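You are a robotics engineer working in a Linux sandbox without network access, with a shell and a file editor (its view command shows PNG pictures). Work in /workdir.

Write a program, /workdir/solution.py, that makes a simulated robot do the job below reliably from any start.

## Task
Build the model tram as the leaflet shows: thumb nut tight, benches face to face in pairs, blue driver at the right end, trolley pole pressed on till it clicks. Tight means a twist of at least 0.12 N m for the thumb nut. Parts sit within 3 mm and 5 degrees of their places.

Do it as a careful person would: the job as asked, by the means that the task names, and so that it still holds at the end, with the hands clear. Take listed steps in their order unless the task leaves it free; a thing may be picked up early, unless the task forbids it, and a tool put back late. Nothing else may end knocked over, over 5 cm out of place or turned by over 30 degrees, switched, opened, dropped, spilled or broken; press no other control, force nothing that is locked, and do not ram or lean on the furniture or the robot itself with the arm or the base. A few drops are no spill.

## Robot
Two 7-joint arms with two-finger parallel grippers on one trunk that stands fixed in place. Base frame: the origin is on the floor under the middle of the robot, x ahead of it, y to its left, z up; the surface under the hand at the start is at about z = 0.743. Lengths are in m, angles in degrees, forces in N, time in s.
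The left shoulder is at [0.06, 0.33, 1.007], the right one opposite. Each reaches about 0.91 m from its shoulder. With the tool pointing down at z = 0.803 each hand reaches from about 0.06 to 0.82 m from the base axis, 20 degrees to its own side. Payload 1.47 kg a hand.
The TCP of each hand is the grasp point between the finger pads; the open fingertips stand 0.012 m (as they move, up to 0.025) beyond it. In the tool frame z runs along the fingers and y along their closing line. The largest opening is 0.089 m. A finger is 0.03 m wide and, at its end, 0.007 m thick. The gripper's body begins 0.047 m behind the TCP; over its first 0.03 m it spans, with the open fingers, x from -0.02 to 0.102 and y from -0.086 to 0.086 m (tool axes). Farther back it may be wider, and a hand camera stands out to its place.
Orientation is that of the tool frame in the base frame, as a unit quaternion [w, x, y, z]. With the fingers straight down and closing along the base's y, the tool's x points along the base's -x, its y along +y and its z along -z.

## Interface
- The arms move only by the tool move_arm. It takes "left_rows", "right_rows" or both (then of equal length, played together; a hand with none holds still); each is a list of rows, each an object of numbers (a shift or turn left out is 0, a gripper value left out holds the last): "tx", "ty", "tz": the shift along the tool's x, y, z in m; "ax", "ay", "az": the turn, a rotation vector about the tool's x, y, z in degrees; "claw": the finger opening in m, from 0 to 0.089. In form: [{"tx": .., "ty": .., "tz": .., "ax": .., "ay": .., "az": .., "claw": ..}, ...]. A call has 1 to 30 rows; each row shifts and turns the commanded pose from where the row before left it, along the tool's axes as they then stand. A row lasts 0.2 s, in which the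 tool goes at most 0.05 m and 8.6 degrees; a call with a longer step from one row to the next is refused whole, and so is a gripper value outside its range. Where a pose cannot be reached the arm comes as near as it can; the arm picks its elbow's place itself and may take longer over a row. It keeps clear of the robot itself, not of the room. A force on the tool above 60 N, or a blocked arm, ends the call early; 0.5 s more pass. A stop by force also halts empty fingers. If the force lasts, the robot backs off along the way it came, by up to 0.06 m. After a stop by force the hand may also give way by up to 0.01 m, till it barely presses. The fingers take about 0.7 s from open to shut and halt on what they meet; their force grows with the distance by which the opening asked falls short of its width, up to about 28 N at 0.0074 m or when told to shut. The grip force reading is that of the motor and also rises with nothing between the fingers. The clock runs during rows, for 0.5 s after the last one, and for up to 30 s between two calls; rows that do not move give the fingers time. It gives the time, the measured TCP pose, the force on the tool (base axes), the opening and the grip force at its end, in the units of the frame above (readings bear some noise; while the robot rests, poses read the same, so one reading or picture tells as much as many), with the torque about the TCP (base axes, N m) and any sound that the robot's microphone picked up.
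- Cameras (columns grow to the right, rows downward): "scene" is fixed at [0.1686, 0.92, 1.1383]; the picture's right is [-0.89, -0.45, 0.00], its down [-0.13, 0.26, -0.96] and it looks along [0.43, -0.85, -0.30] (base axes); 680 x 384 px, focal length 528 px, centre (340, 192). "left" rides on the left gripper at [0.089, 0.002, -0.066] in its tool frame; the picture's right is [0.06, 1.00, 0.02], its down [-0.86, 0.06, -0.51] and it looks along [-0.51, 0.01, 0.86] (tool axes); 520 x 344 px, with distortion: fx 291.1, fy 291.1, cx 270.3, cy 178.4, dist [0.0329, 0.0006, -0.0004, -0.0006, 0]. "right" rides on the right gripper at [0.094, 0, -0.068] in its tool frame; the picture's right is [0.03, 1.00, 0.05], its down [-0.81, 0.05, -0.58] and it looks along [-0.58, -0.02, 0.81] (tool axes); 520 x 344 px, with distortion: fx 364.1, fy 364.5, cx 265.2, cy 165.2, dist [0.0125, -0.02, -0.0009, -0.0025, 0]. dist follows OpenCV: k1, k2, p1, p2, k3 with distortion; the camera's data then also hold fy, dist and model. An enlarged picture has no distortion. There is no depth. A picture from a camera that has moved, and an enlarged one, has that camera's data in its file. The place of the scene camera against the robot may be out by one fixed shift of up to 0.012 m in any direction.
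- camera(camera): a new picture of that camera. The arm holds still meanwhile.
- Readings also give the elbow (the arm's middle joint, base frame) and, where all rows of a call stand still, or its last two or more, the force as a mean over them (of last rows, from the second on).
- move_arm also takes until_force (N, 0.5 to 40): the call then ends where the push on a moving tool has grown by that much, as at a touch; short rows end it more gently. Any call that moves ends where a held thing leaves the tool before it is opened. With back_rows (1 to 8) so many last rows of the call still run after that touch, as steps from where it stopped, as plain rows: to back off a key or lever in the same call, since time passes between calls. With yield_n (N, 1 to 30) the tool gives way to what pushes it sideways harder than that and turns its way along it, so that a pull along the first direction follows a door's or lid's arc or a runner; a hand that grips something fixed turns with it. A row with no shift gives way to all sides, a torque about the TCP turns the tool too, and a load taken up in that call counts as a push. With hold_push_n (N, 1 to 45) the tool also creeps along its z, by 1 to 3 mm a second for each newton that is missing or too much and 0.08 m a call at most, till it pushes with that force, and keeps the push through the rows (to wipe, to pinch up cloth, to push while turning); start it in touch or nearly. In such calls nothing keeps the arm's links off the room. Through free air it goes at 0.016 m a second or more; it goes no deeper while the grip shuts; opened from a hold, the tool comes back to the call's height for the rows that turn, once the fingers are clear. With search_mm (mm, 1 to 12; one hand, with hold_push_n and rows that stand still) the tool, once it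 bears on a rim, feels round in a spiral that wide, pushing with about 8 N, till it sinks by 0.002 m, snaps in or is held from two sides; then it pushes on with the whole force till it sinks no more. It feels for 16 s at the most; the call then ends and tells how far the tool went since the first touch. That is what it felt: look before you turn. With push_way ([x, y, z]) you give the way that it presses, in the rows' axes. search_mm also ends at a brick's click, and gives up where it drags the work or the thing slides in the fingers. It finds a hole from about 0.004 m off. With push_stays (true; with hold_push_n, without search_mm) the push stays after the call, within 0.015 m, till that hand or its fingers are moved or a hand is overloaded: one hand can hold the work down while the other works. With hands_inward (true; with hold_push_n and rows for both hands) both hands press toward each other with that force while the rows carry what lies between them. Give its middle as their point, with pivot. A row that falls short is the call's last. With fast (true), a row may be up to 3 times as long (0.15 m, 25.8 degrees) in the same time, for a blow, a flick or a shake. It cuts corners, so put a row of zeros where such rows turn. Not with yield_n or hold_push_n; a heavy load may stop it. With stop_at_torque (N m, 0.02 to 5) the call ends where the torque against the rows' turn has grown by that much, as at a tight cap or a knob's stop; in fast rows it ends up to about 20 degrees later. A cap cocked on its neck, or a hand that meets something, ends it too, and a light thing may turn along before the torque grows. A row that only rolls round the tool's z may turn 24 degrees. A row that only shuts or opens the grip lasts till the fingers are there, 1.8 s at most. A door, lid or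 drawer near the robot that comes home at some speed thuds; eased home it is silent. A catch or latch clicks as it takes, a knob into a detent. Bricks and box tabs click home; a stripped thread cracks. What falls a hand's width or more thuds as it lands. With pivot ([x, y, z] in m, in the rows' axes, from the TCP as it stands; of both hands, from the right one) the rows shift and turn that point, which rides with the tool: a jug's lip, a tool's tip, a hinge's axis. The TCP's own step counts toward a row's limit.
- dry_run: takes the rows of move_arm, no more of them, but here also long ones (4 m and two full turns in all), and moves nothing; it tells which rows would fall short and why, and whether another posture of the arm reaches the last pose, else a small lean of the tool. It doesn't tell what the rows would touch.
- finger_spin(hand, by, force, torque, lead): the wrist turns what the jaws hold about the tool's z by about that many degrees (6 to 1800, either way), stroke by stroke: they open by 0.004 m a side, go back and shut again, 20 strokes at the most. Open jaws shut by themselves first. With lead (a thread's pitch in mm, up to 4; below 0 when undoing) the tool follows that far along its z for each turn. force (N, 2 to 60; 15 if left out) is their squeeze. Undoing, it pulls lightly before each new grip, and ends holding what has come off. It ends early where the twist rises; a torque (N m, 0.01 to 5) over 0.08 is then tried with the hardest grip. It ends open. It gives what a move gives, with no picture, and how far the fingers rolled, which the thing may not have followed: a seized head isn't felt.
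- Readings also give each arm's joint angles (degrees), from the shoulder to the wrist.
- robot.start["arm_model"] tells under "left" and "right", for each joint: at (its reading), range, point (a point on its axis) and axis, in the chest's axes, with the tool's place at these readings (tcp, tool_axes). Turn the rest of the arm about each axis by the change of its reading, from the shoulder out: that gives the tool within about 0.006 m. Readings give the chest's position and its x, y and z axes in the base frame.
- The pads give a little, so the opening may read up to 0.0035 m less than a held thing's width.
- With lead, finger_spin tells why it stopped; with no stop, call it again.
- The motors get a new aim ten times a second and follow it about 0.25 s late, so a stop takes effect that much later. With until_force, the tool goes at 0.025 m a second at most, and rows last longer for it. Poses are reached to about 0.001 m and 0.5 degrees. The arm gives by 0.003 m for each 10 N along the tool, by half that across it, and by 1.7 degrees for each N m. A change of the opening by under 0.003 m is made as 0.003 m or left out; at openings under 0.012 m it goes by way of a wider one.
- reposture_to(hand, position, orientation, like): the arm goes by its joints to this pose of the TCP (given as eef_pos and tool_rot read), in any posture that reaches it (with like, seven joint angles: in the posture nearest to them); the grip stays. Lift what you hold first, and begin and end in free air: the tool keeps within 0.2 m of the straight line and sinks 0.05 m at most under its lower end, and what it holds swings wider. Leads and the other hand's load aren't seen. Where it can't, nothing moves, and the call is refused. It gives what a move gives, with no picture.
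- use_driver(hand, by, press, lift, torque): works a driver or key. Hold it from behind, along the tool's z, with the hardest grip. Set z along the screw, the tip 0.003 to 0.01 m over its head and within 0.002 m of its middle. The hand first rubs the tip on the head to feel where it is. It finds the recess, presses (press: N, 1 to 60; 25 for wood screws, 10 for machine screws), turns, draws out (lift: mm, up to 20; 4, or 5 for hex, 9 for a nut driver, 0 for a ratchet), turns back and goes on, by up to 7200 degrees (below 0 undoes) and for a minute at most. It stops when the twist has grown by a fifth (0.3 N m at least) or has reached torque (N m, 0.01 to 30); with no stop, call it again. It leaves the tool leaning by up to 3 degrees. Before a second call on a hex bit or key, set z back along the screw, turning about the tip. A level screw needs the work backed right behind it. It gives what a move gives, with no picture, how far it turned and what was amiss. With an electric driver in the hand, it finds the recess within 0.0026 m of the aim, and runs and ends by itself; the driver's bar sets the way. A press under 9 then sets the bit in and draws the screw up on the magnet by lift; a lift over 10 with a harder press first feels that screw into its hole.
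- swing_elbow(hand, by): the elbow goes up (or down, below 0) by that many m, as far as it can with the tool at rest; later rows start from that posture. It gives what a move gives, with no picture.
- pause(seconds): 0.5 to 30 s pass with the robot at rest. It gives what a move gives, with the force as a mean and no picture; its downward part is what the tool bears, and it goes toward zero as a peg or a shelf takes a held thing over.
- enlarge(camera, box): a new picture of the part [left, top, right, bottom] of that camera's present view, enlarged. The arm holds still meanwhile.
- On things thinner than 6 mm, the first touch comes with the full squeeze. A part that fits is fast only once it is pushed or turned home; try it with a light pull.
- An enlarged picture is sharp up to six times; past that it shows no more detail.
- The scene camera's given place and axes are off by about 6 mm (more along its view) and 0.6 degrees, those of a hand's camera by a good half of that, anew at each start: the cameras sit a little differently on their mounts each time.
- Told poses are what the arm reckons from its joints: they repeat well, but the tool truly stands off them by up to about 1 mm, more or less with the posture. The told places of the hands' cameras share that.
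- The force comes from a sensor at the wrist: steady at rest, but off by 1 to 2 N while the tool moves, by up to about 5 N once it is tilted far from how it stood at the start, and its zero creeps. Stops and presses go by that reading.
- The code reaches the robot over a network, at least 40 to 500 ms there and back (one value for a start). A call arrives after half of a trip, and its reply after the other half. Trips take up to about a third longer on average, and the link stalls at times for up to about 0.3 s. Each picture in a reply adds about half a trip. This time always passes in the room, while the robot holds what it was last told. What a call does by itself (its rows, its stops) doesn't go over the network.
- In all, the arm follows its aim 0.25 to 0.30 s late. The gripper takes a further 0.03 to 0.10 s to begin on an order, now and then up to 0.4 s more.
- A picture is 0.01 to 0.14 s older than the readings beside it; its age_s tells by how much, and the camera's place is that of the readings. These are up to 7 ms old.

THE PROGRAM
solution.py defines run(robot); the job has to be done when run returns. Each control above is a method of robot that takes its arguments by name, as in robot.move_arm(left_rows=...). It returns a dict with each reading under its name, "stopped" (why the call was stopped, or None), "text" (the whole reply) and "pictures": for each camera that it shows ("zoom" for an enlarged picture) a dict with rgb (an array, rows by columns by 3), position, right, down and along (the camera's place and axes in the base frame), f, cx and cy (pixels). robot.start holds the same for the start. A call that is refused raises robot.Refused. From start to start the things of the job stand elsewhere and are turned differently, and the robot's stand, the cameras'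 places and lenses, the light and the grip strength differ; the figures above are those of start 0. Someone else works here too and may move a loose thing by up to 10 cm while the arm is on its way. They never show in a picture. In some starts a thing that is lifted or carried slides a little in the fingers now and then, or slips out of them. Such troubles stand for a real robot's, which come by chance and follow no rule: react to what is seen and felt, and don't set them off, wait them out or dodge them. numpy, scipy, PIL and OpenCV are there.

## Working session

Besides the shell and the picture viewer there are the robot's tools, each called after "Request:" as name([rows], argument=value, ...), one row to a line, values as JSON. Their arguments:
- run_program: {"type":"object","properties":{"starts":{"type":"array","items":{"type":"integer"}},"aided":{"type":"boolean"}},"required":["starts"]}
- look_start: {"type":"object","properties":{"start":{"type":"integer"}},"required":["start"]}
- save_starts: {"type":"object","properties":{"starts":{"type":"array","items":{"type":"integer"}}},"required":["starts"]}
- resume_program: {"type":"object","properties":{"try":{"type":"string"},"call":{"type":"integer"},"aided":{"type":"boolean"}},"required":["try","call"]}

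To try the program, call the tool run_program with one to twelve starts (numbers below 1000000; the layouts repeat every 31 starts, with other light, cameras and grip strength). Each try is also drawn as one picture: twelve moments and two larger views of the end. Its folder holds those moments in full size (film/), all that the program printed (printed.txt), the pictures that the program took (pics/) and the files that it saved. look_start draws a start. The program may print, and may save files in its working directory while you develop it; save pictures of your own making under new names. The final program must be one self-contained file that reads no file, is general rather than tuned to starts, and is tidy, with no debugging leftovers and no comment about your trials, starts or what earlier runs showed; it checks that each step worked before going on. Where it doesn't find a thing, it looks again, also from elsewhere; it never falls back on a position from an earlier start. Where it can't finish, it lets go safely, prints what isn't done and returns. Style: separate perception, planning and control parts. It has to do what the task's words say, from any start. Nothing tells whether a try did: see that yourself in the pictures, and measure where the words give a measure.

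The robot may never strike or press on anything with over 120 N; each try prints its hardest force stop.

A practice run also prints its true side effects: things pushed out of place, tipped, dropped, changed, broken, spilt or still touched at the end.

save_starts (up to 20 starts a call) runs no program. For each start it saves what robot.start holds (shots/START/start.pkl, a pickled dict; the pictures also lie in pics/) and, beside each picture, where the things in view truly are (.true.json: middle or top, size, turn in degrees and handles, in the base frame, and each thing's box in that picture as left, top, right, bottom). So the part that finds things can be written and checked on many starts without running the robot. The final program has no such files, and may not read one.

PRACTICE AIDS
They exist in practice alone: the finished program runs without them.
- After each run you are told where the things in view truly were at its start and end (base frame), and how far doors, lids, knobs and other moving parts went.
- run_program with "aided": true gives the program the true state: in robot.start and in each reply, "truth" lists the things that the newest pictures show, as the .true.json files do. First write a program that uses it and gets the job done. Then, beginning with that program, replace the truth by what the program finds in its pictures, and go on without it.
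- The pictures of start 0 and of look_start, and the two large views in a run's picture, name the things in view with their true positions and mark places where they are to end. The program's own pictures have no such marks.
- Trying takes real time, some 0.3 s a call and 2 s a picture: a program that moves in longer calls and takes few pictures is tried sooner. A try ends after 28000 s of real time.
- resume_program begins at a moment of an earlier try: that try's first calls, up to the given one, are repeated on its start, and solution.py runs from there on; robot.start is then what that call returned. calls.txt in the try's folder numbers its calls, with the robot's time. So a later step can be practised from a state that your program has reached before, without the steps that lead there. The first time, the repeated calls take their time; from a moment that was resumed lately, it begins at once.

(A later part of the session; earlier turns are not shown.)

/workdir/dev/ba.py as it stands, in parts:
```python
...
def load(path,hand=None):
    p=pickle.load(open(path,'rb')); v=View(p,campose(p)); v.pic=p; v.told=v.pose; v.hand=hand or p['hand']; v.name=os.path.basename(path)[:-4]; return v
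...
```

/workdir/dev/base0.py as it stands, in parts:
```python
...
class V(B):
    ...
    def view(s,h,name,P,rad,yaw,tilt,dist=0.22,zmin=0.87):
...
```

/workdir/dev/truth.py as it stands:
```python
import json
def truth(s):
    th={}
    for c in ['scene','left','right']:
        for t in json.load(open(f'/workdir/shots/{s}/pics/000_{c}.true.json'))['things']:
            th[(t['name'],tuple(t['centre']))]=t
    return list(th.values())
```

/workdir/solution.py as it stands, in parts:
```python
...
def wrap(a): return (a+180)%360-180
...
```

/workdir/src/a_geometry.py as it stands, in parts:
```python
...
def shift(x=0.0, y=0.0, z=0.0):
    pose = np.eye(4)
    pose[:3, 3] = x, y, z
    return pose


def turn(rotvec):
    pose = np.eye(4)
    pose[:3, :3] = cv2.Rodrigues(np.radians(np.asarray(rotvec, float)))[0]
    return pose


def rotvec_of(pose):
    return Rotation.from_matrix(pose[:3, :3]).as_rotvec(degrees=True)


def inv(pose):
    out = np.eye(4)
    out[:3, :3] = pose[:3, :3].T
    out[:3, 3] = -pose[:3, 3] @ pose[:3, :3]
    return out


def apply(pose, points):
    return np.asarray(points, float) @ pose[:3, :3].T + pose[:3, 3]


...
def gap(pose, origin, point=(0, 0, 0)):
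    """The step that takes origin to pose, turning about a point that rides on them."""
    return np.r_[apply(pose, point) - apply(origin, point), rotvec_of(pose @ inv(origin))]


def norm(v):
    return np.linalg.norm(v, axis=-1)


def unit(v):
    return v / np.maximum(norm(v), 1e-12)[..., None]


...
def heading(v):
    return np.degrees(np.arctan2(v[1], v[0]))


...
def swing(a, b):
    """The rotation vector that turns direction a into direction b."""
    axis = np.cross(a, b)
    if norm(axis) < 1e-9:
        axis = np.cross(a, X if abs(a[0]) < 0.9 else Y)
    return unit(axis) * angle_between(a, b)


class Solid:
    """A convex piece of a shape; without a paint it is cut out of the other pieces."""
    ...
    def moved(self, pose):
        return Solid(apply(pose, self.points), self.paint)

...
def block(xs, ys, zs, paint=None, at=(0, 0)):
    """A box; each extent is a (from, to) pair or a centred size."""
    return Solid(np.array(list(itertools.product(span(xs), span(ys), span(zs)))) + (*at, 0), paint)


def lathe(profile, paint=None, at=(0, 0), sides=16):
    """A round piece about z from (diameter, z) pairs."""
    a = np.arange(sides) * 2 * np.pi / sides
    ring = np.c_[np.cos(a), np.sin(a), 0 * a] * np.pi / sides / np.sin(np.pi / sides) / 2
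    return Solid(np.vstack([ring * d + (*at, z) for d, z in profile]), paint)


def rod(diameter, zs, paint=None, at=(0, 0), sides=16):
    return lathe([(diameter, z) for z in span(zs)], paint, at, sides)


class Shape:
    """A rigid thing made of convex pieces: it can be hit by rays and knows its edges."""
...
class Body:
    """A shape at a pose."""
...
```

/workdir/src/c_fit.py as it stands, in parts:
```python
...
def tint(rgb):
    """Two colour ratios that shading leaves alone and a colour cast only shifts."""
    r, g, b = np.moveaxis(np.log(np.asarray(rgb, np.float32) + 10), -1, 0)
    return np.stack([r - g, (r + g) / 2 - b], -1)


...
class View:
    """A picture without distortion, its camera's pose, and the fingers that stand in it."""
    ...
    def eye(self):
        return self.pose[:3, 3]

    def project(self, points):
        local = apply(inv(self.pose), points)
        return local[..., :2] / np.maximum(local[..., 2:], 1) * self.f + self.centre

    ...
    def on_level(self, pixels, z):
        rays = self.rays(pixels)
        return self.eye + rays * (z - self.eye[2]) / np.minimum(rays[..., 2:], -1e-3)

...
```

```bash
cd /workdir && cat solution.py | sed -n 75,140p; ls runs/009_start4 | head -60; ls runs/009_start4/film | head -20; ls pics; cat shots/4/pics/000_scene.true.json | head -c 2500; cat dev/ba.py
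```

```text
        s.save(name,z); cv2.imwrite(name+'.png',z['rgb'][...,::-1])
    def view(s,h,name,P,rad,yaw,tilt,dist=0.22,zmin=0.87):
        P=np.array(P,float)
        R=Rz(yaw)@Ry(tilt)@DOWN; mp,mR=s.mount[h]
        ray=R@mR@np.array([0,-0.2,1]); ray/=np.linalg.norm(ray)
        p=P-ray*dist-R@mp
        if p[2]<zmin: p=p+ray*(zmin-p[2])/ray[2]
        s.goyaw(h,p,yaw,tilt)
        s.shot(h,name,P,rad)
def run(robot):
    b=V(robot); T=robot.start['truth']; log=open('log.txt','w')
    def show(r,h='left',tag=''):
        b.last=r
        print(tag,r['time_s'],r[h+'_eef_pos'],r[h+'_ft_force'],r[h+'_ft_torque'],r[h+'_opening'],r[h+'_grip_force'],r[h+'_joint angles'],r['stopped'],file=log)
    b.goyaw('left',[0.5,0.1,0.88],90)
    rec=[]
    for i in range(12):
        r=robot.move_arm(left_rows=[{'tz':.002},{'tz':-.002}]); rec.append(r['left_eef_pos'])
    for i in range(12):
        r=robot.move_arm(left_rows=[{'tz':.002},{'tz':-.002},{},{}]); rec.append(r['left_eef_pos'])
    for i in range(12):
        r=robot.move_arm(left_rows=[{'tz':.002,'tx':.0001},{'tz':-.002},{},{}]); rec.append(r['left_eef_pos'])
    print(np.round(np.array(rec)*1000-[500,100,880],1).T.tolist(),file=log)
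    # gripper seen by the other hand
    b.goyaw('left',[0.45,0.13,0.98],90)
    b.goyaw('right',[0.45,-0.2,1.03],90,0); b.goyaw('right',[0.45,-0.17,1.03],90,-50)
    for o in (0.089,0.05,0.024,0.0):
        show(robot.move_arm(left_rows=[{'claw':o}],right_rows=[{'claw':0.089}]),tag='open')
        b.shot('right',f'grip_a{int(o*1000)}',[0.45,0.13,1.03],.1)
        b.shot('right',f'grip_b{int(o*1000)}',[0.45,0.13,0.985],.04)
        b.shot('left',f'own_{int(o*1000)}',[0.45,0.13,0.97],.04)
    b.goyaw('left',[0.45,0.13,0.98],180)
    b.shot('right','grip_c',[0.48,0.13,1.06],.12)
    b.shot('right','grip_d',[0.45,0.13,0.985],.04)
    # roof
    b.goyaw('left',[0.666,0.4304,0.86],111,claw=0.07)
    b.goyaw('left',[0.666,0.4304,0.767],111)
    show(robot.move_arm(left_rows=[{'claw':0.04}]),tag='roof')
    b.goyaw('left',[0.666,0.4304,0.9],111); show(robot.pause(seconds=1),tag='lifted')
    b.goyaw('left',[0.45,0.15,1.05],90,40)
    b.goyaw('left',[0.45,0.15,1.05],90,75)
    b.shot('right','roofu_0',[0.45,0.13,1.04],.12)
    b.shot('right','roofu_1',[0.45,0.15,0.98],.04)
    b.goyaw('left',[0.45,0.15,1.05],150,75)
    b.shot('right','roofu_2',[0.47,0.14,1.04],.12)
    b.shot('right','roofu_3',[0.45,0.15,0.98],.04)
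    b.goyaw('left',[0.45,0.15,1.05],111,0)
    b.goyaw('right',[0.4,-0.4,1.0],-90,0)
    b.goyaw('left',[0.666,0.4304,0.86],111)
    b.goyaw('left',[0.666,0.4304,0.768],111)
    show(robot.move_arm(left_rows=[{'claw':0.07}]),tag='roof')
    b.goyaw('left',[0.666,0.4304,0.9],111)
    # plinth
    b.goyaw('left',[0.6095,-0.0025,0.9],78,claw=0.04)
    b.goyaw('left',[0.6095,-0.0025,0.789],78)
    show(robot.move_arm(left_rows=[{'claw':0.0}]),tag='plinth')
    b.goyaw('left',[0.6095,-0.0025,0.794],78); show(robot.pause(seconds=1),tag='lifted')
    if abs(b.last['left_ft_force'][2])<9:
        b.goyaw('left',[0.6095,-0.0025,0.88],78); show(robot.pause(seconds=1),tag='lifted')
        b.goyaw('left',[0.565,0.07,0.88],270)
        b.goyaw('left',[0.565,0.07,0.79],270)
    show(robot.move_arm(left_rows=[{'claw':0.04}]),tag='plinth')
    b.goyaw('left',[0.565,0.07,0.9],270,claw=0.089)
    for k,(yaw,tilt) in enumerate(((300,-30),(0,-35),(0,20),(60,-30),(100,-20))):
        b.view('left',f'plinth_{k}',[.565,.07,.77],.04,yaw,tilt)
        b.shot('left',f'plinthw_{k}',[.565,.07,.76],.09)
calls.txt
film
film.png
grip_a0.pkl
grip_a0.png
grip_a24.pkl
grip_a24.png
grip_a50.pkl
grip_a50.png
grip_a89.pkl
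grip_a89.png
grip_b0.pkl
grip_b0.png
grip_b24.pkl
grip_b24.png
grip_b50.pkl
grip_b50.png
grip_b89.pkl
grip_b89.png
grip_c.pkl
grip_c.png
grip_d.pkl
grip_d.png
log.txt
own_0.pkl
own_0.png
own_24.pkl
own_24.png
own_50.pkl
own_50.png
own_89.pkl
own_89.png
pics
plinth_0.pkl
plinth_0.png
plinth_1.pkl
plinth_1.png
plinth_2.pkl
plinth_2.png
plinth_3.pkl
plinth_3.png
plinth_4.pkl
plinth_4.png
plinthw_0.pkl
plinthw_0.png
plinthw_1.pkl
plinthw_1.png
plinthw_2.pkl
plinthw_2.png
plinthw_3.pkl
plinthw_3.png
plinthw_4.pkl
plinthw_4.png
printed.txt
roofu_0.pkl
roofu_0.png
roofu_1.pkl
roofu_1.png
roofu_2.pkl
roofu_2.png
00_0s.png
01_10s.png
02_21s.png
03_38s.png
04_49s.png
05_62s.png
06_75s.png
07_90s.png
08_101s.png
09_121s.png
10_137s.png
11_146s.png
{"time_s": 0.0, "things": [{"name": "cobbled plinth", "centre": [0.609, -0.002, 0.772], "size": [0.26, 0.11, 0.064], "yaw": 78.0, "tilt": 0, "foot_top_z": [0.74, 0.804], "box": [274, 157, 350, 212]}, {"name": "wheelset", "centre": [0.758, 0.323, 0.751], "size": [0.022, 0.052, 0.022], "yaw": 158.0, "tilt": 0, "foot_top_z": [0.74, 0.762], "box": [203, 245, 224, 264]}, {"name": "wheelset", "centre": [0.481, -0.238, 0.751], "size": [0.022, 0.052, 0.022], "yaw": 98.0, "tilt": 0, "foot_top_z": [0.74, 0.762], "box": [361, 143, 378, 151]}, {"name": "tram truck", "centre": [0.428, 0.285, 0.753], "size": [0.108, 0.05, 0.026], "yaw": -99.0, "tilt": 0, "foot_top_z": [0.74, 0.766], "box": [368, 232, 404, 277]}, {"name": "tram floor", "centre": [0.41, 0.018, 0.744], "size": [0.22, 0.058, 0.008], "yaw": -90.0, "tilt": 0, "foot_top_z": [0.74, 0.748], "box": [382, 170, 408, 216]}, {"name": "tram bench", "centre": [0.371, -0.391, 0.754], "size": [0.016, 0.024, 0.029], "yaw": -167.0, "tilt": 0, "foot_top_z": [0.74, 0.769], "box": [401, 124, 408, 135]}, {"name":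 "tram bench", "centre": [0.486, -0.074, 0.754], "size": [0.016, 0.024, 0.029], "yaw": -1.0, "tilt": 0, "foot_top_z": [0.74, 0.769], "box": [362, 163, 369, 176]}, {"name": "tram bench", "centre": [0.614, -0.362, 0.754], "size": [0.016, 0.024, 0.029], "yaw": -112.0, "tilt": 0, "foot_top_z": [0.74, 0.769], "box": [326, 126, 334, 135]}, {"name": "tram bench", "centre": [0.478, -0.412, 0.754], "size": [0.016, 0.024, 0.029], "yaw": 168.0, "tilt": 0, "foot_top_z": [0.74, 0.769], "box": [369, 121, 375, 132]}, {"name": "driver figure", "centre": [0.436, -0.196, 0.76], "size": [0.012, 0.012, 0.039], "yaw": 121.0, "tilt": 0, "foot_top_z": [0.74, 0.779], "box": [382, 144, 387, 158]}, {"name": "passenger figure", "centre": [0.554, 0.479, 0.76], "size": [0.012, 0.012, 0.039], "yaw": 165.0, "tilt": 0, "foot_top_z": [0.74, 0.779], "box": [301, 307, 309, 330]}, {"name": "tram side", "centre": [0.531, 0.309, 0.772], "size": [0.132, 0.01, 0.056], "yaw": -97.0, "tilt": 0, "foot_top_z": [0.744, 0.8], "box": [321, 217, 342, 281]}, {"name": "tram side", "centre": [0.575, 0.304, 0.772], "size": [0.132, 0.01, 0.056], "yaw": 83.0, "tilt": 0, "foot_top_z": [0.744, 0.8], "box": [297, 215, 321, 277]}, {"name": "tram cab", "centre": [0.524, -0.315, 0.768], "size": [0.022, 0.048, 0.056], "yaw": 173.0, "tilt": 0, "foot_top_z": [0.74, 0.796], "box": [352, 121, 362, 143]}, {"name": "tram cab", "centre": [0.681, -0.192, 0.768], "size": [0.022, 0.048, 0from lib import *
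import inspect
def bundle(objs, fixed={}, iters=(2,2,1.5,1,1,.7,.7,.5,.5), corr=None, vsig=(.3,.06), psig=1.5, csig=(5,1)):
    """objs: list of dict(kind,pose,views(list of View with .told,.hand),free(6),others)"""
    par={}
    for o in objs:
        k=o['kind']
        par[k]={n:float(p.default) for n,p in inspect.signature(MAKERS[k]).parameters.items() if not isinstance(p.default,str)}
    p0={k:dict(v) for k,v in par.items()}
    views=list({id(v):v for o in objs for v in o['views']}.values())
    corr=corr or {}
    for v in views: corr.setdefault(v.hand,np.zeros(6)); v.err=np.zeros(6)
    idx={};n=0
    def add(key,m):
        nonlocal n; idx[key]=slice(n,n+m); n+=m
    for h in corr: add(h,6)
    for v in views: add(id(v),6)
    for o in objs: add(id(o),6); o['p0']=o['pose']
    names={k:[a for a in par[k] if a not in fixed.get(k,'').split()] if fixed.get(k)!='*' else [] for k in par}
    for k in par: add('s'+k,len(names[k]))
    def setviews():
        for v in views:
            c=corr[v.hand]; v.pose=nudge(v.told@shift(*c[:3])@turn(c[3:]),v.err)
    for blur in iters:
      for rep in range(2):
        setviews()
        H=np.zeros((n,n)); g=np.zeros(n)
        def prior(key,val,sig):
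            i=np.arange(n)[idx[key]]; H[i,i]+=1/np.asarray(sig,float)**2; g[i]-=val/np.asarray(sig,float)**2
        for h in corr: prior(h,corr[h],np.repeat(csig,3))
        for v in views: prior(id(v),v.err,np.repeat(vsig,3))
        dV={}
        for k in par:
            SHAPES[k]=Shape(MAKERS[k](**par[k]))
            verts=lambda p: np.vstack([s.points for s in sorted(MAKERS[k](**p),key=lambda s:s.paint is None)])
            dV[k]=np.array([(verts({**par[k],a:par[k][a]+.01})-verts(par[k]))/.01 for a in names[k]]).reshape(-1,len(SHAPES[k].vertices),3)
            prior('s'+k,np.array([par[k][a]-p0[k][a] for a in names[k]]),psig)
        for o in objs:
            b=Body(o['kind'],o['pose']); prior(id(o),gap(o['pose'],o['p0']),o['free']); o['q']=[]
            oth=[Body(x['kind'],x['pose']) for x in objs if x is not o and x.get('scene')==o.get('scene') and norm(x['pose'][:3,3]-o['pose'][:3,3])<150]
            for v in o['views']:
                t=Trace(v,b,oth,max(2*blur,1.3))
                if len(t.points)<12: continue
                way,w=t.match(b.pose,max(1,.5*blur/t.pixel)); w=w*min(1,200/len(w))/max(.7,.08/t.pixel)**2
                o['q'].append(round(float(t.support(b.pose).mean()),2))
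                J=np.zeros((len(w),n)); s=t.slopes(b.pose,b.pose[:3,3]); J[:,idx[id(o)]]=s
                c=-t.slopes(b.pose,v.eye); J[:,idx[id(v)]]=c; J[:,idx[v.hand]]=c@np.kron(np.eye(2),v.pose[:3,:3])
                a_,b_,sh=t.source.T; d=dV[o['kind']]
                dp=d[:,a_.astype(int)]*(1-sh)[:,None]+d[:,b_.astype(int)]*sh[:,None]
                J[:,idx['s'+o['kind']]]=((dp@b.pose[:3,:3].T)*s[:,:3]).sum(2).T
                H+=J.T@(J*w[:,None]); g+=J.T@(way*w)
        x=np.linalg.solve(H,g)
        for h in corr: corr[h]=corr[h]+x[idx[h]]
        for v in views: v.err=v.err+x[idx[id(v)]]
        for o in objs: o['pose']=nudge(o['pose'],x[idx[id(o)]])
        for k in par:
            for a,d in zip(names[k],x[idx['s'+k]]): par[k][a]+=d
    setviews(); sd=np.sqrt(np.diag(np.linalg.inv(H)))
    for h in corr: print(h,corr[h],sd[idx[h]])
    print('view err rms',np.sqrt(np.mean([v.err**2 for v in views],0)))
    for o in objs: print(o['kind'],o['pose'][:3,3],rotvec_of(o['pose']),o['q'])
    for k in par:
        SHAPES[k]=Shape(MAKERS[k](**par[k]))
        if names[k]: print(k,' '.join(f'{a}={par[k][a]:.2f}'+('?' if s>.3 else '') for a,s in zip(names[k],sd[idx['s'+k]])))
    return corr,par
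def load(path,hand=None):
    p=pickle.load(open(path,'rb')); v=View(p,campose(p)); v.pic=p; v.told=v.pose; v.hand=hand or p['hand']; v.name=os.path.basename(path)[:-4]; return v
P=lambda x,y,yaw,z: shift(x,y,z)@turn((0,0,yaw))
```

View /workdir/start0/pics/000_scene.png

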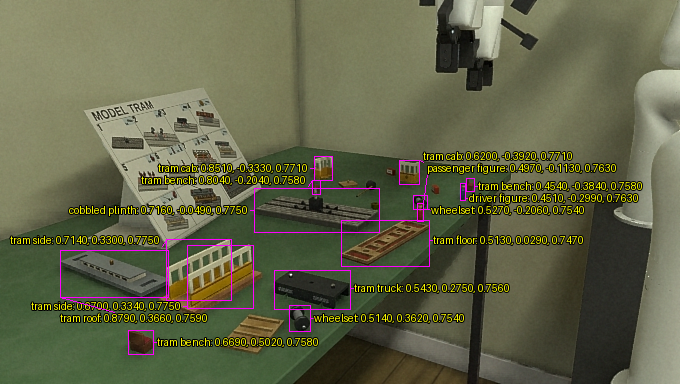

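```bash
cd /workdir && ls runs/007_start4/*.png | xargs -n1 basename | tr '\n' ' '; cat dev/mont.py; python3 - <<'E'
import pickle,numpy as np
p=pickle.load(open('/workdir/runs/009_start4/plinth_0.pkl','rb')); print({k:(v if k not in('rgb','truth','tool') else None) for k,v in p.items()})
p=pickle.load(open('/workdir/runs/009_start4/plinthw_0.pkl','rb')); print({k:(v if k not in('rgb','truth','tool') else None) for k,v in p.items()})
s=pickle.load(open('/workdir/shots/4/start.pkl','rb')); print(s.keys()); print({k:(v if k!='rgb' else None) for k,v in s['pictures']['left'].items()}); print(s['arm_model']['left'])
E
```

```text
bench_0.png bench_1.png bench_2.png bench_3.png bench_4.png box_0.png box_1.png box_2.png box_3.png box_4.png cab_0.png cab_1.png cab_2.png cab_3.png cab_4.png driver_0.png driver_1.png driver_2.png driver_3.png driver_4.png film.png floor_0.png floor_1.png floor_2.png floor_3.png floor_4.png nut_0.png nut_1.png nut_2.png nut_3.png nut_4.png pad_0.png pad_1.png pad_2.png pad_3.png pad_4.png plinth_0.png plinth_1.png plinth_2.png plinth_4.png pole_0.png pole_1.png pole_3.png pole_4.png roof_0.png roof_1.png roof_2.png roof_3.png roof_4.png side_0.png side_1.png side_2.png side_3.png side_4.png truck_0.png truck_1.png truck_2.png truck_3.png truck_4.png wheel_0.png wheel_1.png wheel_2.png wheel_3.png wheel_4.png import sys, cv2, numpy as np, glob, os
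# usage: mont.py out cols rot scale files...
out,cols,rot,scale=sys.argv[1],int(sys.argv[2]),int(sys.argv[3]),float(sys.argv[4])
g=float(os.environ.get('G',1))
ims=[]
for f in sys.argv[5:]:
    im=cv2.imread(f)
    if rot: im=im[::-1,::-1].copy()
    if g!=1: im=(255*(im/255.)**g).astype(np.uint8)
    if scale!=1: im=cv2.resize(im,None,fx=scale,fy=scale,interpolation=cv2.INTER_AREA if scale<1 else cv2.INTER_CUBIC)
    cv2.putText(im,os.path.basename(f)[:-4],(3,12),0,0.4,(0,255,255),1)
    ims.append(im)
H=max(i.shape[0] for i in ims); W=max(i.shape[1] for i in ims)
ims=[np.pad(i,((0,H-i.shape[0]),(0,W-i.shape[1]),(0,0))) for i in ims]
while len(ims)%cols: ims.append(ims[0]*0)
cv2.imwrite('/workdir/dev/v/'+out+'.png',np.vstack([np.hstack(ims[i:i+cols]) for i in range(0,len(ims),cols)]))
{'position': array([0.4863, 0.2261, 0.9046]), 'right': array([ 0.8837,  0.4673, -0.0257]), 'down': array([ 0.2287, -0.3833,  0.8948]), 'along': array([ 0.4083, -0.7968, -0.4456]), 'f': 935.2, 'cx': 262.0, 'cy': 360.5, 'age_s': 0.114, 'rgb': None, 'tool': None, 'hand': 'left', 'truth': None, 'box': [167, 46, 362, 176], 'open': 0.0888, 'joints': [19.6, 5.1, -1.1, 130.9, 45.3, 28.2, 100.5]}
{'position': array([0.4863, 0.226 , 0.9046]), 'right': array([ 0.884 ,  0.4668, -0.0255]), 'down': array([ 0.2284, -0.3837,  0.8947]), 'along': array([ 0.4078, -0.7968, -0.4459]), 'f': 430.0, 'cx': 260.7, 'cy': 219.9, 'age_s': 0.127, 'rgb': None, 'tool': None, 'hand': 'left', 'truth': None, 'box': [49, 0, 480, 241], 'open': 0.0888, 'joints': [19.6, 5.1, -1.1, 130.9, 45.3, 28.2, 100.5]}
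dict_keys(['stopped', 'text', 'time_s', 'left_eef_pos', 'left_tool_rot', 'left_ft_force', 'left_ft_torque', 'left_opening', 'left_grip_force', 'left_joint angles', 'left_elbow', 'right_eef_pos', 'right_tool_rot', 'right_ft_force', 'right_ft_torque', 'right_opening', 'right_grip_force', 'right_joint angles', 'right_elbow', 'chest position', 'chest axes', 'pictures', 'arm_model'])
{'position': array([0.3487, 0.1413, 1.1076]), 'right': array([ 0.0118,  0.9992, -0.038 ]), 'down': array([0.8327, 0.0112, 0.5536]), 'along': array([ 0.5537, -0.0381, -0.8319]), 'f': 349.5, 'cx': 265.3, 'cy': 181.5, 'fy': 349.8, 'dist': array([ 0.0434,  0.0177,  0.0003, -0.0002,  0.    ]), 'model': 'radial', 'age_s': 0.129, 'rgb': None}
{'at': [48.33, -11.91, -20.26, 116.22, -4.24, 74.95, -150.38], 'range': [[-175.0, 175.0], [-116.0, 118.0], [-175.0, 175.0], [-3.0, 181.0], [-175.0, 175.0], [-95.0, 178.0], [-175.0, 175.0]], 'point': [[0.06, 0.33, 0.0], [0.06, 0.33, 0.0], [0.0198, 0.3752, 0.2867], [0.0654, 0.3512, 0.2969], [0.3734, 0.1831, 0.2829], [0.3734, 0.1831, 0.2829], [0.4396, 0.1455, 0.186]], 'axis': [[0.0, 0.0, -1.0], [0.747, 0.6648, 0.0], [0.1372, -0.1542, -0.9785], [0.4756, 0.8768, -0.0714], [-0.8401, 0.4768, 0.2587], [0.4936, 0.8697, 0.0], [-0.0009, 0.0005, 1.0]], 'slides': [False, False, False, False, False, False, False], 'tcp': [0.4397, 0.1454, 0.0362], 'tool_axes': [[-1.0, -0.0009, -0.0009], [-0.0008, 1.0, -0.0005], [0.0009, -0.0005, -1.0]]}
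```

```bash
cd /workdir && G=0.6 python3 dev/mont.py a 3 1 1 runs/007_start4/{pole_0,pole_1,pole_3,truck_1,side_1,roof_1}.png runs/009_start4/{plinth_0,plinth_1,plinthw_1}.png
```

```text
(no output)
```

View /workdir/dev/v/a.png

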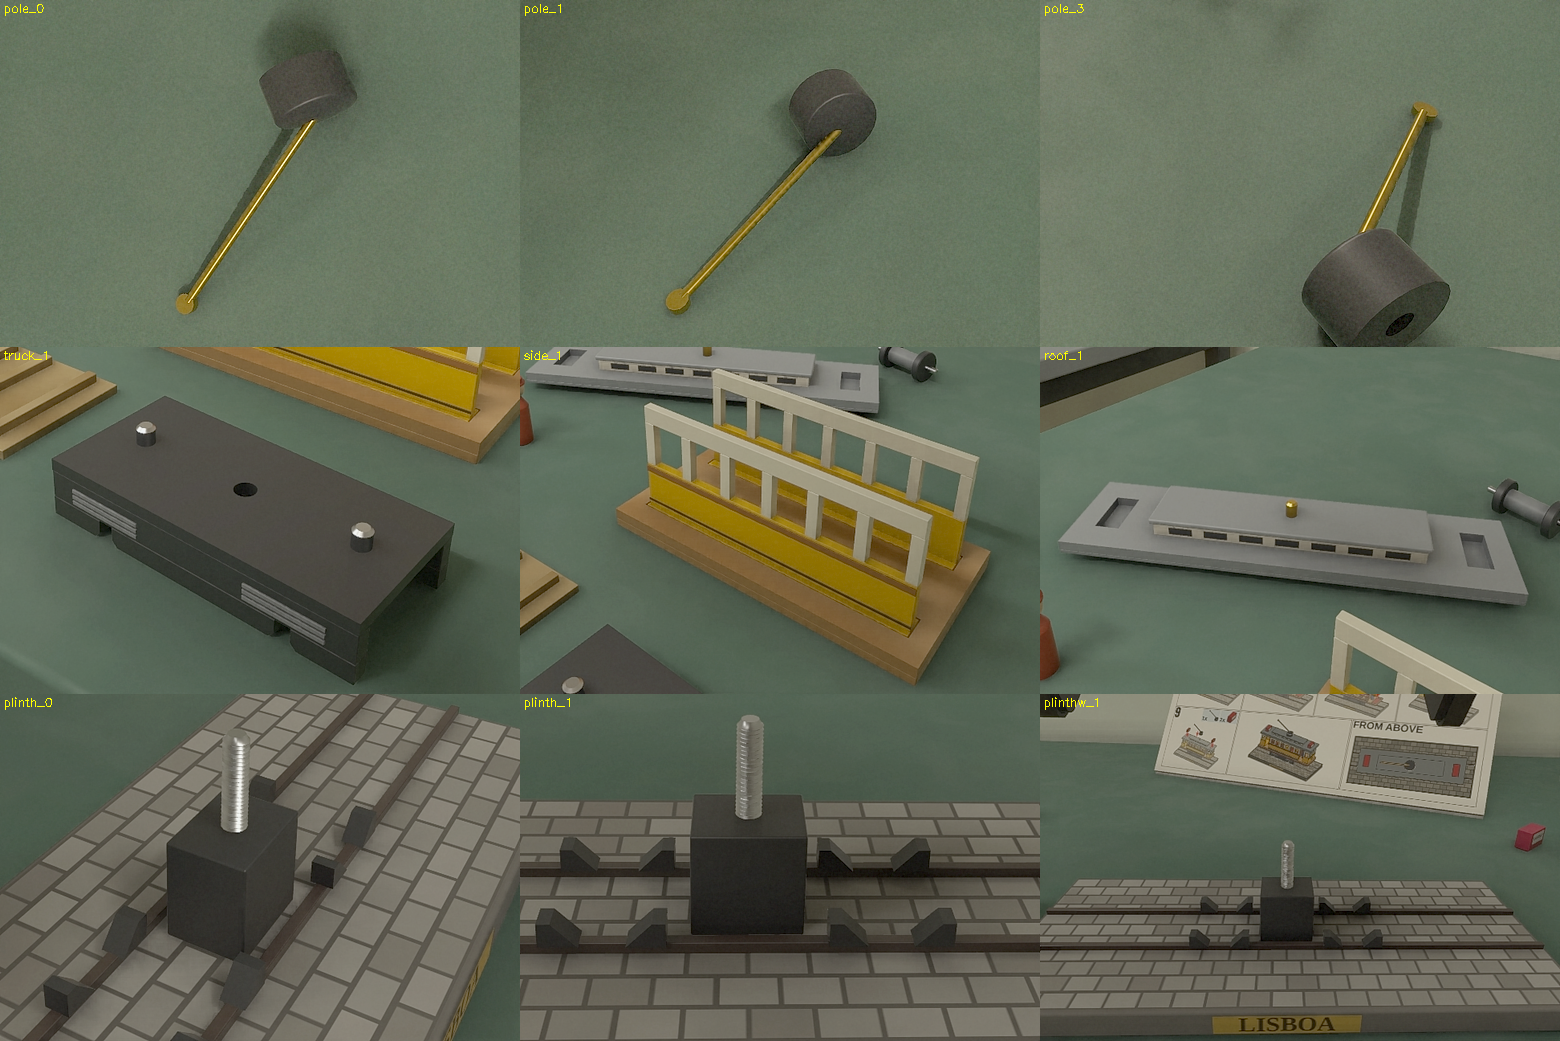

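```bash
cd /workdir && cat > src/b_kit.py <<'E'


# ======================================================================================
# The kit: what the things look like, where they can be held, and where they belong
# ======================================================================================

COLOURS = {
    'table': (60, 85, 62), 'red': (140, 38, 35), 'blue': (35, 55, 120), 'brown': (85, 42, 26),
    'yellow': (175, 125, 12), 'cream': (190, 180, 150), 'brass': (140, 102, 22), 'wood': (170, 125, 72),
    'black': (36, 35, 35), 'grey': (100, 100, 100), 'steel': (140, 140, 135), 'cobble': (115, 110, 100),
    'kerb': (65, 60, 55), 'white': (190, 188, 180), 'skin': (190, 150, 115), 'finger': (30, 30, 30),
    'stripe': (135, 85, 40),
}
PAINT = {name: number for number, name in enumerate(COLOURS)}
ENDS = (-1, 1)
ALONG_X, ALONG_Y = turn((0, 90, 0)), turn((-90, 0, 0))


def plinth_solids():
    solids = [block(260, 110, (0, 11.99), 'kerb'), block(260, 110, (11.97, 12), 'cobble'),
              block(60, (-55.4, -54), (1.5, 10), 'brass'), block(26, 20, (12, 40), 'black'),
              lathe([(6, 40), (6, 62.5), (4, 64)], 'steel')]
    for y in (-15, 15):
        solids.append(block(260, 2.6, (12, 15), 'kerb', (0, y)))
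        for x, way in itertools.product((-32, 32), ENDS):
            solids.append(Solid([(x + way * dx, y + dy, z) for dy in (-3, 3) for dx, z in
                                 ((5.2, 15), (5.2, 16.5), (11, 22.5), (14, 22.5), (14, 15))], 'black'))
    return solids


def wheelset_solids():
    solids = [rod(21.8, (12.5, 17.5), 'black', sides=20), rod(21.8, (-17.5, -12.5), 'black', sides=20),
              rod(12, 25, 'grey'), rod(4, 52, 'steel')]
    return [solid.moved(ALONG_Y) for solid in solids]


def truck_solids():
    solids = [block(108, 50, (16, 20), 'black'), rod(6.8, (16, 20))]
    for end in ENDS:
        solids += [block(108, 5.3, (0, 16), 'black', (0, end * 22.35)), rod(6, (20, 24.5), 'black', (end * 39, 0)),
                   lathe([(6, 24.5), (4, 26)], 'steel', (end * 39, 0))]
    return solids


def floor_solids():
    solids = [block(220, 58, (0, 3), 'red'), block(220, 58, (3, 8), 'wood'), rod(6.6, (0, 8))]
    for end in ENDS:
        solids += [block(16.6, 24.6, (3, 8), at=(end * 24, 0)), block(16.6, 24.6, (3, 8), at=(end * 54, 0)),
                   rod(12.6, (3, 8), at=(end * 74, 0)), block(22.6, 48.6, (3, 8), at=(end * 95, 0)),
                   block(132.6, 10.6, (3, 8), at=(0, end * 21)), rod(6.6, (0, 8), at=(end * 39, 0))]
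    return solids


def nut_solids():
    return [rod(21.2, (0, 10), 'brass', sides=12), rod(6.6, (0, 10))]


def bench_solids():
    return [block(16, 24, (0, 13.2), 'brown'), block((-8, -4), 24, (13.2, 28.7), 'brown'),
            block((-4, 7.5), 23, (13.2, 14.6), 'red')]


def figure_solids(paint):
    return [lathe([(12, 0), (12, 22.3), (5.4, 27.3)], paint), lathe([(11.9, 35.6), (9.2, 39)], paint),
            lathe([(5.2, 27.3), (9, 29.9), (10.4, 32.5), (9, 35.6)], 'skin')]


def side_solids():
    wall = (-3, 1)
    return [block(132, 10, (0, 4.8), 'yellow'), block(132, wall, (4.8, 26.5), 'yellow'),
            block(132, wall, (48, 56), 'cream'), block(132, (-3.4, -2), (22.5, 26.3), 'stripe'),
            *[block(4.8, wall, (26.5, 48), 'cream', (post * 21.2, 0)) for post in range(-3, 4)]]


def cab_solids():
    front = (7, 11)
    solids = [block(22, 48, (0, 4), 'yellow'), block(front, 48, (0, 26.5), 'yellow'),
              block(front, 48, (48, 56), 'cream'), block((11, 11.4), 48, (22, 25.5), 'stripe'),
              rod(9, (11, 12.5), 'brass').moved(shift(z=15) @ ALONG_X)]
    for end in ENDS:
        wall = (0, end * 22)
        solids += [block(22, 4, (0, 26.5), 'yellow', wall), block(22, 4, (48, 56), 'cream', wall),
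                   block(front, 4, (26.5, 48), 'cream', wall), block((-11, -7), 4, (26.5, 48), 'cream', wall),
                   block(front, 4, (26.5, 48), 'cream', (0, end * 8))]
    return solids


def roof_solids():
    return [block(200, 39, (0, 4), 'grey'), block(224, 56, (4, 13.3), 'grey'), block(136, 29, (13.3, 21), 'cream'),
            block(139.3, 32.3, (21, 23), 'grey'), lathe([(6, 23), (6, 29.5), (4, 31)], 'brass'),
            *[block(12.6, 26.6, (8.3, 13.3), at=(end * 94, 0)) for end in ENDS]]


def box_solids():
    return [block(12, 26, (0, 16), 'red'), block(12.2, 20, (5.5, 14.5), 'white')]


POLE_ROD = shift(z=13) @ turn((0, -61, 0))


def pole_solids():
    return [rod(24, (0, 13), 'black', sides=20), rod(2.3, (0, 70.4), 'brass', sides=12).moved(POLE_ROD),
            rod(5.9, 2.2, 'brass', sides=12).moved(POLE_ROD @ shift(z=70.4) @ ALONG_Y)]


def rack_solids():
    return [block(150, 76, (0, 9), 'wood'), *[block(132.6, 10.6, (4, 9), at=(0, end * 22)) for end in ENDS]]


def leaflet_solids():
    return [Solid([(x, y, z) for x in (-210, 210) for y, z in ((0, 0), (150, 250), (175, 250), (175, 0))], 'white')]


def finger_solids():
    """One finger and its links; the origin is at the tip of its pad, z runs toward the tip."""
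    links = np.vstack([block(28, (2, 16), (-40, -34)).points, block(28, (-8, 54), (-75, -62)).points])
    return [block(29, (0, 2), (-36, -0.5), 'finger'), block(31, (2, 7.1), (-37, 0), 'finger'),
            block(16, (7.1, 14), (-45, -8.2), 'finger'), Solid(links, 'finger')]


SHAPES = {kind: Shape(solids) for kind, solids in {
    'plinth': plinth_solids(), 'wheelset': wheelset_solids(), 'truck': truck_solids(), 'floor': floor_solids(),
    'nut': nut_solids(), 'bench': bench_solids(), 'driver': figure_solids('blue'),
    'passenger': figure_solids('red'), 'side': side_solids(), 'cab': cab_solids(), 'roof': roof_solids(),
    'box': box_solids(), 'pole': pole_solids(), 'rack': rack_solids(), 'leaflet': leaflet_solids(),
    'tray': [block(90, 55, (0, 7), 'wood')], 'peg': [block(40, 44, (0, 7.6), 'wood'), rod(5.6, (7.6, 14.5), 'wood')],
    'finger': finger_solids(),
}.items()}
E
cat > src/e_reach.py <<'E'


# ======================================================================================
# Planning: what an arm reaches, and ways that keep the hand off things
# ======================================================================================

SIDES = {'left': 1, 'right': -1}
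WIDEST = 88.5
DOWN = np.diag([1.0, -1.0, -1.0, 1.0])


def shoulder(side):
    return np.array([60.0, 330.0 * SIDES[side], 1007.0])


def dot(a, b):
    return (a * b).sum(-1, keepdims=True)


class Posture:
    """How an arm with its elbow up stands for each of an array of tool poses."""
    UPPER, FORE, FORE_KINK, OFFSET, HAND = 297.7, 351.2, np.radians(12.75), 76.0, 247.0

    def __init__(self, poses, side):
        along = poses[..., :3, 2]
        flange = poses[..., :3, 3] - self.HAND * along - shoulder(side)
        outward = unit(np.cross(along, np.cross(Z, flange)))
        for _ in range(6):
            wrist = flange - self.OFFSET * outward
            length = np.clip(norm(wrist), 100, self.UPPER + self.FORE - 0.01)[..., None]
            dip = np.arccos((length ** 2 + self.FORE ** 2 - self.UPPER ** 2) / (2 * length * self.FORE))
            way, hinge = unit(wrist), unit(np.cross(Z, wrist))
            self.forearm = way * np.cos(dip + self.FORE_KINK) + np.cross(hinge, way) * np.sin(dip + self.FORE_KINK)
            axis = np.cross(self.forearm, along)
            sense = np.where(dot(axis, hinge) < -0.1, -1.0, 1.0)
            outward = unit(outward + 1.5 * unit(np.cross(along, axis * sense)))
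        self.wrist, self.stretch = wrist + shoulder(side), norm(wrist)
        self.bend = (sense * np.degrees(np.arccos(np.clip(dot(self.forearm, along), -1, 1))))[..., 0]
        self.roll = np.degrees(np.arctan2(dot(poses[..., :3, 1], outward), dot(poses[..., :3, 0], outward)))[..., 0]

    @property
    def strain(self):
        """Zero in comfort, growing toward the arm's limits, and infinite past them."""
        def past(value, easy, limit):
            return np.maximum(0, (value - easy) / (limit - easy))

        shares = np.array([past(self.stretch, 615, 647), past(self.stretch, 260, 170),
                           past(np.abs(self.roll), 125, 165), past(self.bend, 125, 160)])
        return np.where(shares.max(0) < 1, 3 * (shares ** 2).sum(0) + 3 * np.minimum(1, past(self.bend, 22, 5)), np.inf)


def tip_length(opening):
    """How far the fingertips stand beyond the TCP."""
    return np.sqrt(54.7 ** 2 - (opening / 2 - 9.4) ** 2) - 29.7


def fingers_at(tool, opening):
    return [Body('finger', tool @ turn((0, 0, angle)) @ shift(0, opening / 2, tip_length(opening)))
            for angle in (0, 180)]


def lean_and_yaw(pose, side):
    """A tool's lean off the vertical, and its yaw counted on from the middle of the wrist's range."""
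    lean = swing(-Z, pose[:3, 2])
    posture = Posture(pose, side)
    near = heading(posture.wrist - shoulder(side)) + posture.roll
    return np.r_[lean[:2], near + wrap(heading((turn(-lean) @ pose)[:3, 0]) - near)]


def sweep(start, goal, side):
    """Poses on the straight line between two, turning the way that the wrist allows."""
    first, last = (np.r_[pose[:3, 3], lean_and_yaw(pose, side)] for pose in (start, goal))
    count = int(max(norm((last - first)[:3]) / 40, norm((last - first)[3:]) / 8)) + 2
    return np.array([shift(*p[:3]) @ turn((*p[3:5], 0)) @ turn(Z * p[5]) @ DOWN
                     for p in np.linspace(first, last, count)])
E
cat > src/g_control.py <<'E'


# ======================================================================================
# Control: one arm with its gripper and camera
# ======================================================================================

class Setback(Exception):
    """A step did not work out; it may be tried again."""


def camera_pose(picture):
    left, _, right = np.linalg.svd(np.array([picture['right'], picture['down'], picture['along']]).T)
    pose = shift(*1000 * np.asarray(picture['position']))
    pose[:3, :3] = left @ right
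    return pose


def rows_through(start, poses, stride=49.0, twist=8.5):
    """The rows of move_arm that lead from a pose through others, in steps of limited size."""
    rows = []
    for pose in poses:
        way = inv(start) @ pose
        rotation = rotvec_of(way)
        count = max(1, int(np.ceil(norm(way[:3, 3]) / stride - 1e-6)), int(np.ceil(norm(rotation) / twist)))
        for done in range(count):
            step = np.r_[apply(turn(-rotation * done / count), way[:3, 3]) / 1000, rotation] / count
            rows.append(dict(zip(('tx', 'ty', 'tz', 'ax', 'ay', 'az'), step.tolist())))
        start = pose
    return rows


class Arm:
    """Moves one hand, keeping track of the pose it was told (aim) and the one it reads (pose)."""

    def __init__(self, robot, side):
        self.robot, self.side = robot, side
        self._read(robot.start)
        self.aim = self.pose
        self.lens = robot.start['pictures'].get(side) or robot.camera(camera=side)['pictures'][side]
        self.told_mount = inv(self.pose) @ camera_pose(self.lens)
        self.correction = np.eye(4)

    def _read(self, reply):
        side = self.side
        self.pose = shift(*1000 * np.asarray(reply[f'{side}_eef_pos']))
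        self.pose[:3, :3] = Rotation.from_quat(np.roll(reply[f'{side}_tool_rot'], -1)).as_matrix()
        self.force = np.asarray(reply[f'{side}_ft_force'], float)
        self.torque = np.asarray(reply[f'{side}_ft_torque'], float)
        self.opening = 1000 * reply[f'{side}_opening']
        self.stopped, self.text = reply['stopped'], reply['text']

    @property
    def mount(self):
        return self.told_mount @ self.correction

    def play(self, rows, **options):
        """Runs rows, and tells whether all of them ran."""
        for first in range(0, len(rows), 30):
            self._read(self.robot.move_arm(**{f'{self.side}_rows': rows[first:first + 30]}, **options))
            if self.stopped:
                self.aim = self.pose
                return False
        return True

    def follow(self, poses, stride=49.0, rest=1):
        """Goes through poses in free air."""
        rows = rows_through(self.aim, poses, stride) + [{}] * rest
        self.aim = poses[-1]
        if not self.play(rows):
            raise Setback(f'the {self.side} arm was stopped: {self.stopped}')
        miss = gap(self.pose, self.aim)
        if norm(miss[:3]) > 6 or norm(miss[3:]) > 3:
            self.aim = self.pose
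            raise Setback(f'the {self.side} arm fell short')

    def can_follow(self, poses):
        some = [poses[k] for k in np.unique(np.linspace(0, len(poses) - 1, 28).round().astype(int))]
        reply = self.robot.dry_run(**{f'{self.side}_rows': rows_through(self.aim, some, 2000, 180)})
        return 'every row is in reach' in reply['text']

    def set_opening(self, opening):
        self.play([{'claw': float(np.clip(opening, 0, WIDEST)) / 1000}])

    def picture(self, points=None):
        """A view through the hand's camera: all that it sees, or enlarged around points."""
        lens = self.lens
        size = np.array(lens['rgb'].shape[1::-1])
        low, high = np.zeros(2), size
        if points is not None:
            local = apply(inv(self.pose @ self.mount), points)
            flat = np.clip(local[:, :2] / np.maximum(local[:, 2:], 1), -1.2, 1.2)
            pixels = flat * (1 + lens['dist'][0] * dot(flat, flat)) * lens['f'] + (lens['cx'], lens['cy'])
            low, high = np.clip(pixels.min(0) - 2, 0, size), np.clip(pixels.max(0) + 2, 0, size)
        half = size / 2 * np.clip(((high - low) / size).max(), 0.17, 1)
        middle = np.clip((low + high) / 2, half, size - half)
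        box = np.rint(np.r_[middle - half, middle + half]).astype(int).tolist()
        picture = self.robot.enlarge(camera=self.side, box=box)['pictures']['zoom']
        return View(picture, camera_pose(picture) @ self.correction, fingers_at(self.pose, self.opening))
E
cat > dev/build.py <<'E'
import sys,glob
# usage: build.py [extra files appended...]
src=''.join(open(f).read() for f in sorted(glob.glob('/workdir/src/*.py')))
for f in sys.argv[1:]: src+='\n\n'+open(f).read()
open('/workdir/solution.py','w').write(src); compile(src,'solution.py','exec'); print(len(src.splitlines()),'lines')
E
cat > dev/t4.py <<'E'
from lib import *
from truth import truth
import collections
# kinematic check against recorded joints
for f in sorted(glob.glob('/workdir/runs/007_start4/*.pkl'))[::4]:
    p=pickle.load(open(f,'rb')); T=np.eye(4); T[:3,3]=p['tool'][0]*1000; T[:3,:3]=p['tool'][1]
    q=Posture(T,p['hand']); print(p['hand'],p['joints'],np.round([q.stretch,q.bend,q.roll,q.strain],1))
pts=collections.defaultdict(list)
for s in range(31):
    for t in truth(s):
        c=np.array(t['centre'])*1000; pts[t['name']].append([*c[:2],min(norm((c-shoulder(h))[:2]) for h in SIDES)])
for k,v in pts.items():
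    v=np.array(v); print(k,len(v),v.min(0),v.max(0),(v[:,2]>715).sum(),(v[:,2]>800).sum())
E
cd dev && python3 t4.py
```

```text
right [134.4, -53.5, -128.9, 69.1, -20.8, 85.4, -120.1] [596.3  84.1 139.7   0.4]
right [103.1, -15.6, -115.4, 129.8, 22.6, 27.4, 106.0] [398.7  34.9 -90.8   0. ]
right [41.3, 40.7, -70.1, 104.1, 50.5, 95.3, 15.5] [482.2  76.8 -36.3   0. ]
right [52.6, 42.7, -60.2, 88.1, 21.2, 90.5, -40.8] [545.5  87.6  18.7   0. ]
right [138.6, -66.2, -74.1, 132.9, -76.2, 111.4, -28.7] [348.1  59.2  57.2   0. ]
left [10.0, 13.4, 17.7, 108.7, 15.1, 71.3, -128.9] [ 477.6   72.3 -131.7    0.1]
left [11.4, -21.1, 15.9, 155.9, 52.9, 32.6, 94.6] [258.5  28.4 100.2   0. ]
right [70.6, 41.4, -65.5, 101.6, 64.7, 85.4, 45.4] [491.2  63.  -61.7   0. ]
right [16.4, 72.3, -47.2, 20.9, 31.6, 114.5, -32.2] [648.4 109.7  23.1   inf]
left [35.7, 20.6, 15.0, 102.1, -41.6, 59.2, -77.9] [498.6  56.4 -81.    0. ]
right [155.1, -75.1, -93.0, 72.0, -103.7, 99.9, -76.3] [583.1  58.8  89.5   0. ]
left [21.2, -0.1, -27.7, 137.2, -38.2, 18.6, -122.5] [ 355.    18.7 -122.8    0.6]
left [-6.9, 27.0, 0.6, 82.3, 8.3, 91.2, -157.6] [ 563.7   91.1 -157.8    2. ]
left [-9.4, 1.2, -13.6, 125.5, 35.3, 60.2, 67.1] [407.6  60.   67.2   0. ]
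left [38.6, -2.3, -35.6, 123.3, 4.2, 67.1, 31.2] [417.2  67.1  30.    0. ]
right [64.9, 38.9, -61.0, 96.5, 22.2, 87.8, -32.6] [517.6  83.8  10.9   0. ]
cobbled plinth 31 [ 531.   -205.    527.27] [738.   202.   751.81] 4 0
wheelset 62 [ 342.   -585.    287.47] [834.   583.   778.02] 2 0
tram truck 31 [380.   -70.   321.22] [731. 692. 709.] 0 0
tram floor 31 [ 378.   -110.    375.23] [577.   317.   576.44] 0 0
tram bench 124 [ 321.   -567.    282.08] [899.   638.   840.15] 5 1
driver figure 31 [ 386.   -528.    342.44] [711.   384.   708.27] 0 0
passenger figure 31 [ 390.  -415.   344.8] [744.   479.   684.04] 0 0
tram side 62 [473.   173.   414.84] [717.  509.  675.5] 0 0
tram cab 62 [ 385.   -544.    351.46] [897.   111.   837.12] 10 1
tram roof 31 [583.   89.  614.2] [921.   663.   861.79] 17 4
```

```bash
cd /workdir && cat > dev/collect.py <<'E'
import pickle
def viewpoint(mount,target,distance,yaw,tilt,ahead=0,up=0.15):
    tool=turn((0,-ahead,0))@turn(Z*yaw)@turn((0,-tilt,0))@DOWN
    cam=tool@mount
    return shift(*(target-distance*unit(cam[:3,:3]@(0,-up,1))-cam[:3,3]))@tool
def blobs0(view):
    t=tint(view.soft); g=(t[...,0]<-0.15)&(t[...,1]>-0.3)
    c=np.median(view.soft[g],0); s=view.soft@c/(c@c)
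    e=norm(view.soft-s[...,None]*c)/(2+0.03*norm(view.soft))
    green=((e<1.6)&(s<1.7)&(s>.3)).astype('u1'); core=cv2.morphologyEx(green,cv2.MORPH_OPEN,np.ones((7,7),'u1'))
    n,lab,st,_=cv2.connectedComponentsWithStats(core); big=lab==1+st[1:,4].argmax()
    hull=cv2.convexHull(cv2.findNonZero(big.astype('u1'))); inside=cv2.fillConvexPoly(np.zeros_like(green),hull,1)
    for f in view.fingers:
        for so in f.shape.solids:
            h=cv2.convexHull(view.project(apply(f.pose,so.points)).clip(-3000,3000).astype('i4')); cv2.fillConvexPoly(inside,h,0); cv2.polylines(inside,[h],True,0,15)
    m=cv2.morphologyEx(inside&(1-green),cv2.MORPH_CLOSE,np.ones((3,3),'u1'))
    n,lab,st,_=cv2.connectedComponentsWithStats(m); thick=cv2.erode(m,np.ones((4,4),'u1'))
    return [st[k,:4] for k in range(1,n) if thick[lab==k].any()]
def run(robot):
    arms={s:Arm(robot,s) for s in SIDES}; out=[]; log=open('log.txt','w')
    fl=[t for t in robot.start['truth'] if t['name']=='tram floor'][0] if isinstance(robot.start['truth'],list) else [t for t in robot.start['truth']['things'] if t['name']=='tram floor'][0]
    F=np.array(fl['centre'])*1000
    def go(a,T):
        try: a.follow(sweep(a.aim,T,a.side)[1:],rest=2)
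        except Setback as e: print(e,T[:3,3],a.text,file=log)
    def keep(a,v,tag):
        out.append(dict(tag=tag,side=a.side,png=cv2.imencode('.png',v.rgb)[1],f=v.f,cx=v.centre[0]+.5,cy=v.centre[1]+.5,pose=v.pose,tool=a.pose,opening=a.opening))
    def park(a): go(a,shift(300,560*SIDES[a.side],1040)@turn(Z*90*SIDES[a.side])@DOWN)
    for a in arms.values():
        park(a)
        r=robot.swing_elbow(hand=a.side,by=0.3); print(r[a.side+'_joint angles'],r[a.side+'_elbow'],r['text'][:200],file=log)
    seen=[]
    for a in arms.values():
        g=SIDES[a.side]
        for y in (520,300,90):
            go(a,viewpoint(a.mount,np.array([600,y*g,740.]),480,90*g,20,15,0.03))
            w=a.picture(); keep(a,w,'wide')
            for x0,y0,bw,bh in blobs0(w):
                if min(x0,y0)<3 or x0+bw>w.size[0]-3 or y0+bh>w.size[1]-3: continue
                c=w.on_level(np.array([x0+bw/2,y0+bh/2]),755)
                if any(norm(c-s)<25 for s in seen): continue
                seen.append(c)
                keep(a,a.picture(w.on_level(np.array([[x0-10,y0-10],[x0+bw+10,y0+bh+10]]),740)),'zoom')
        az=heading(F-shoulder(a.side))
        for roll,tilt in ((115,25),(70,-12),(20,30),(-20,-12),(-70,30),(-115,-5)):
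            T=viewpoint(a.mount,F,230+4*max(0,10-tilt),az+g*roll,tilt)
            go(a,T); keep(a,a.picture(Body('floor',shift(*F)@turn(Z*fl['yaw'])).hull*1.0),'calib')
        go(a,shift(z=100)@a.aim); park(a)
    pickle.dump(out,open('views.pkl','wb'))
E
python3 dev/build.py dev/collect.py
```

```text
773 lines
```

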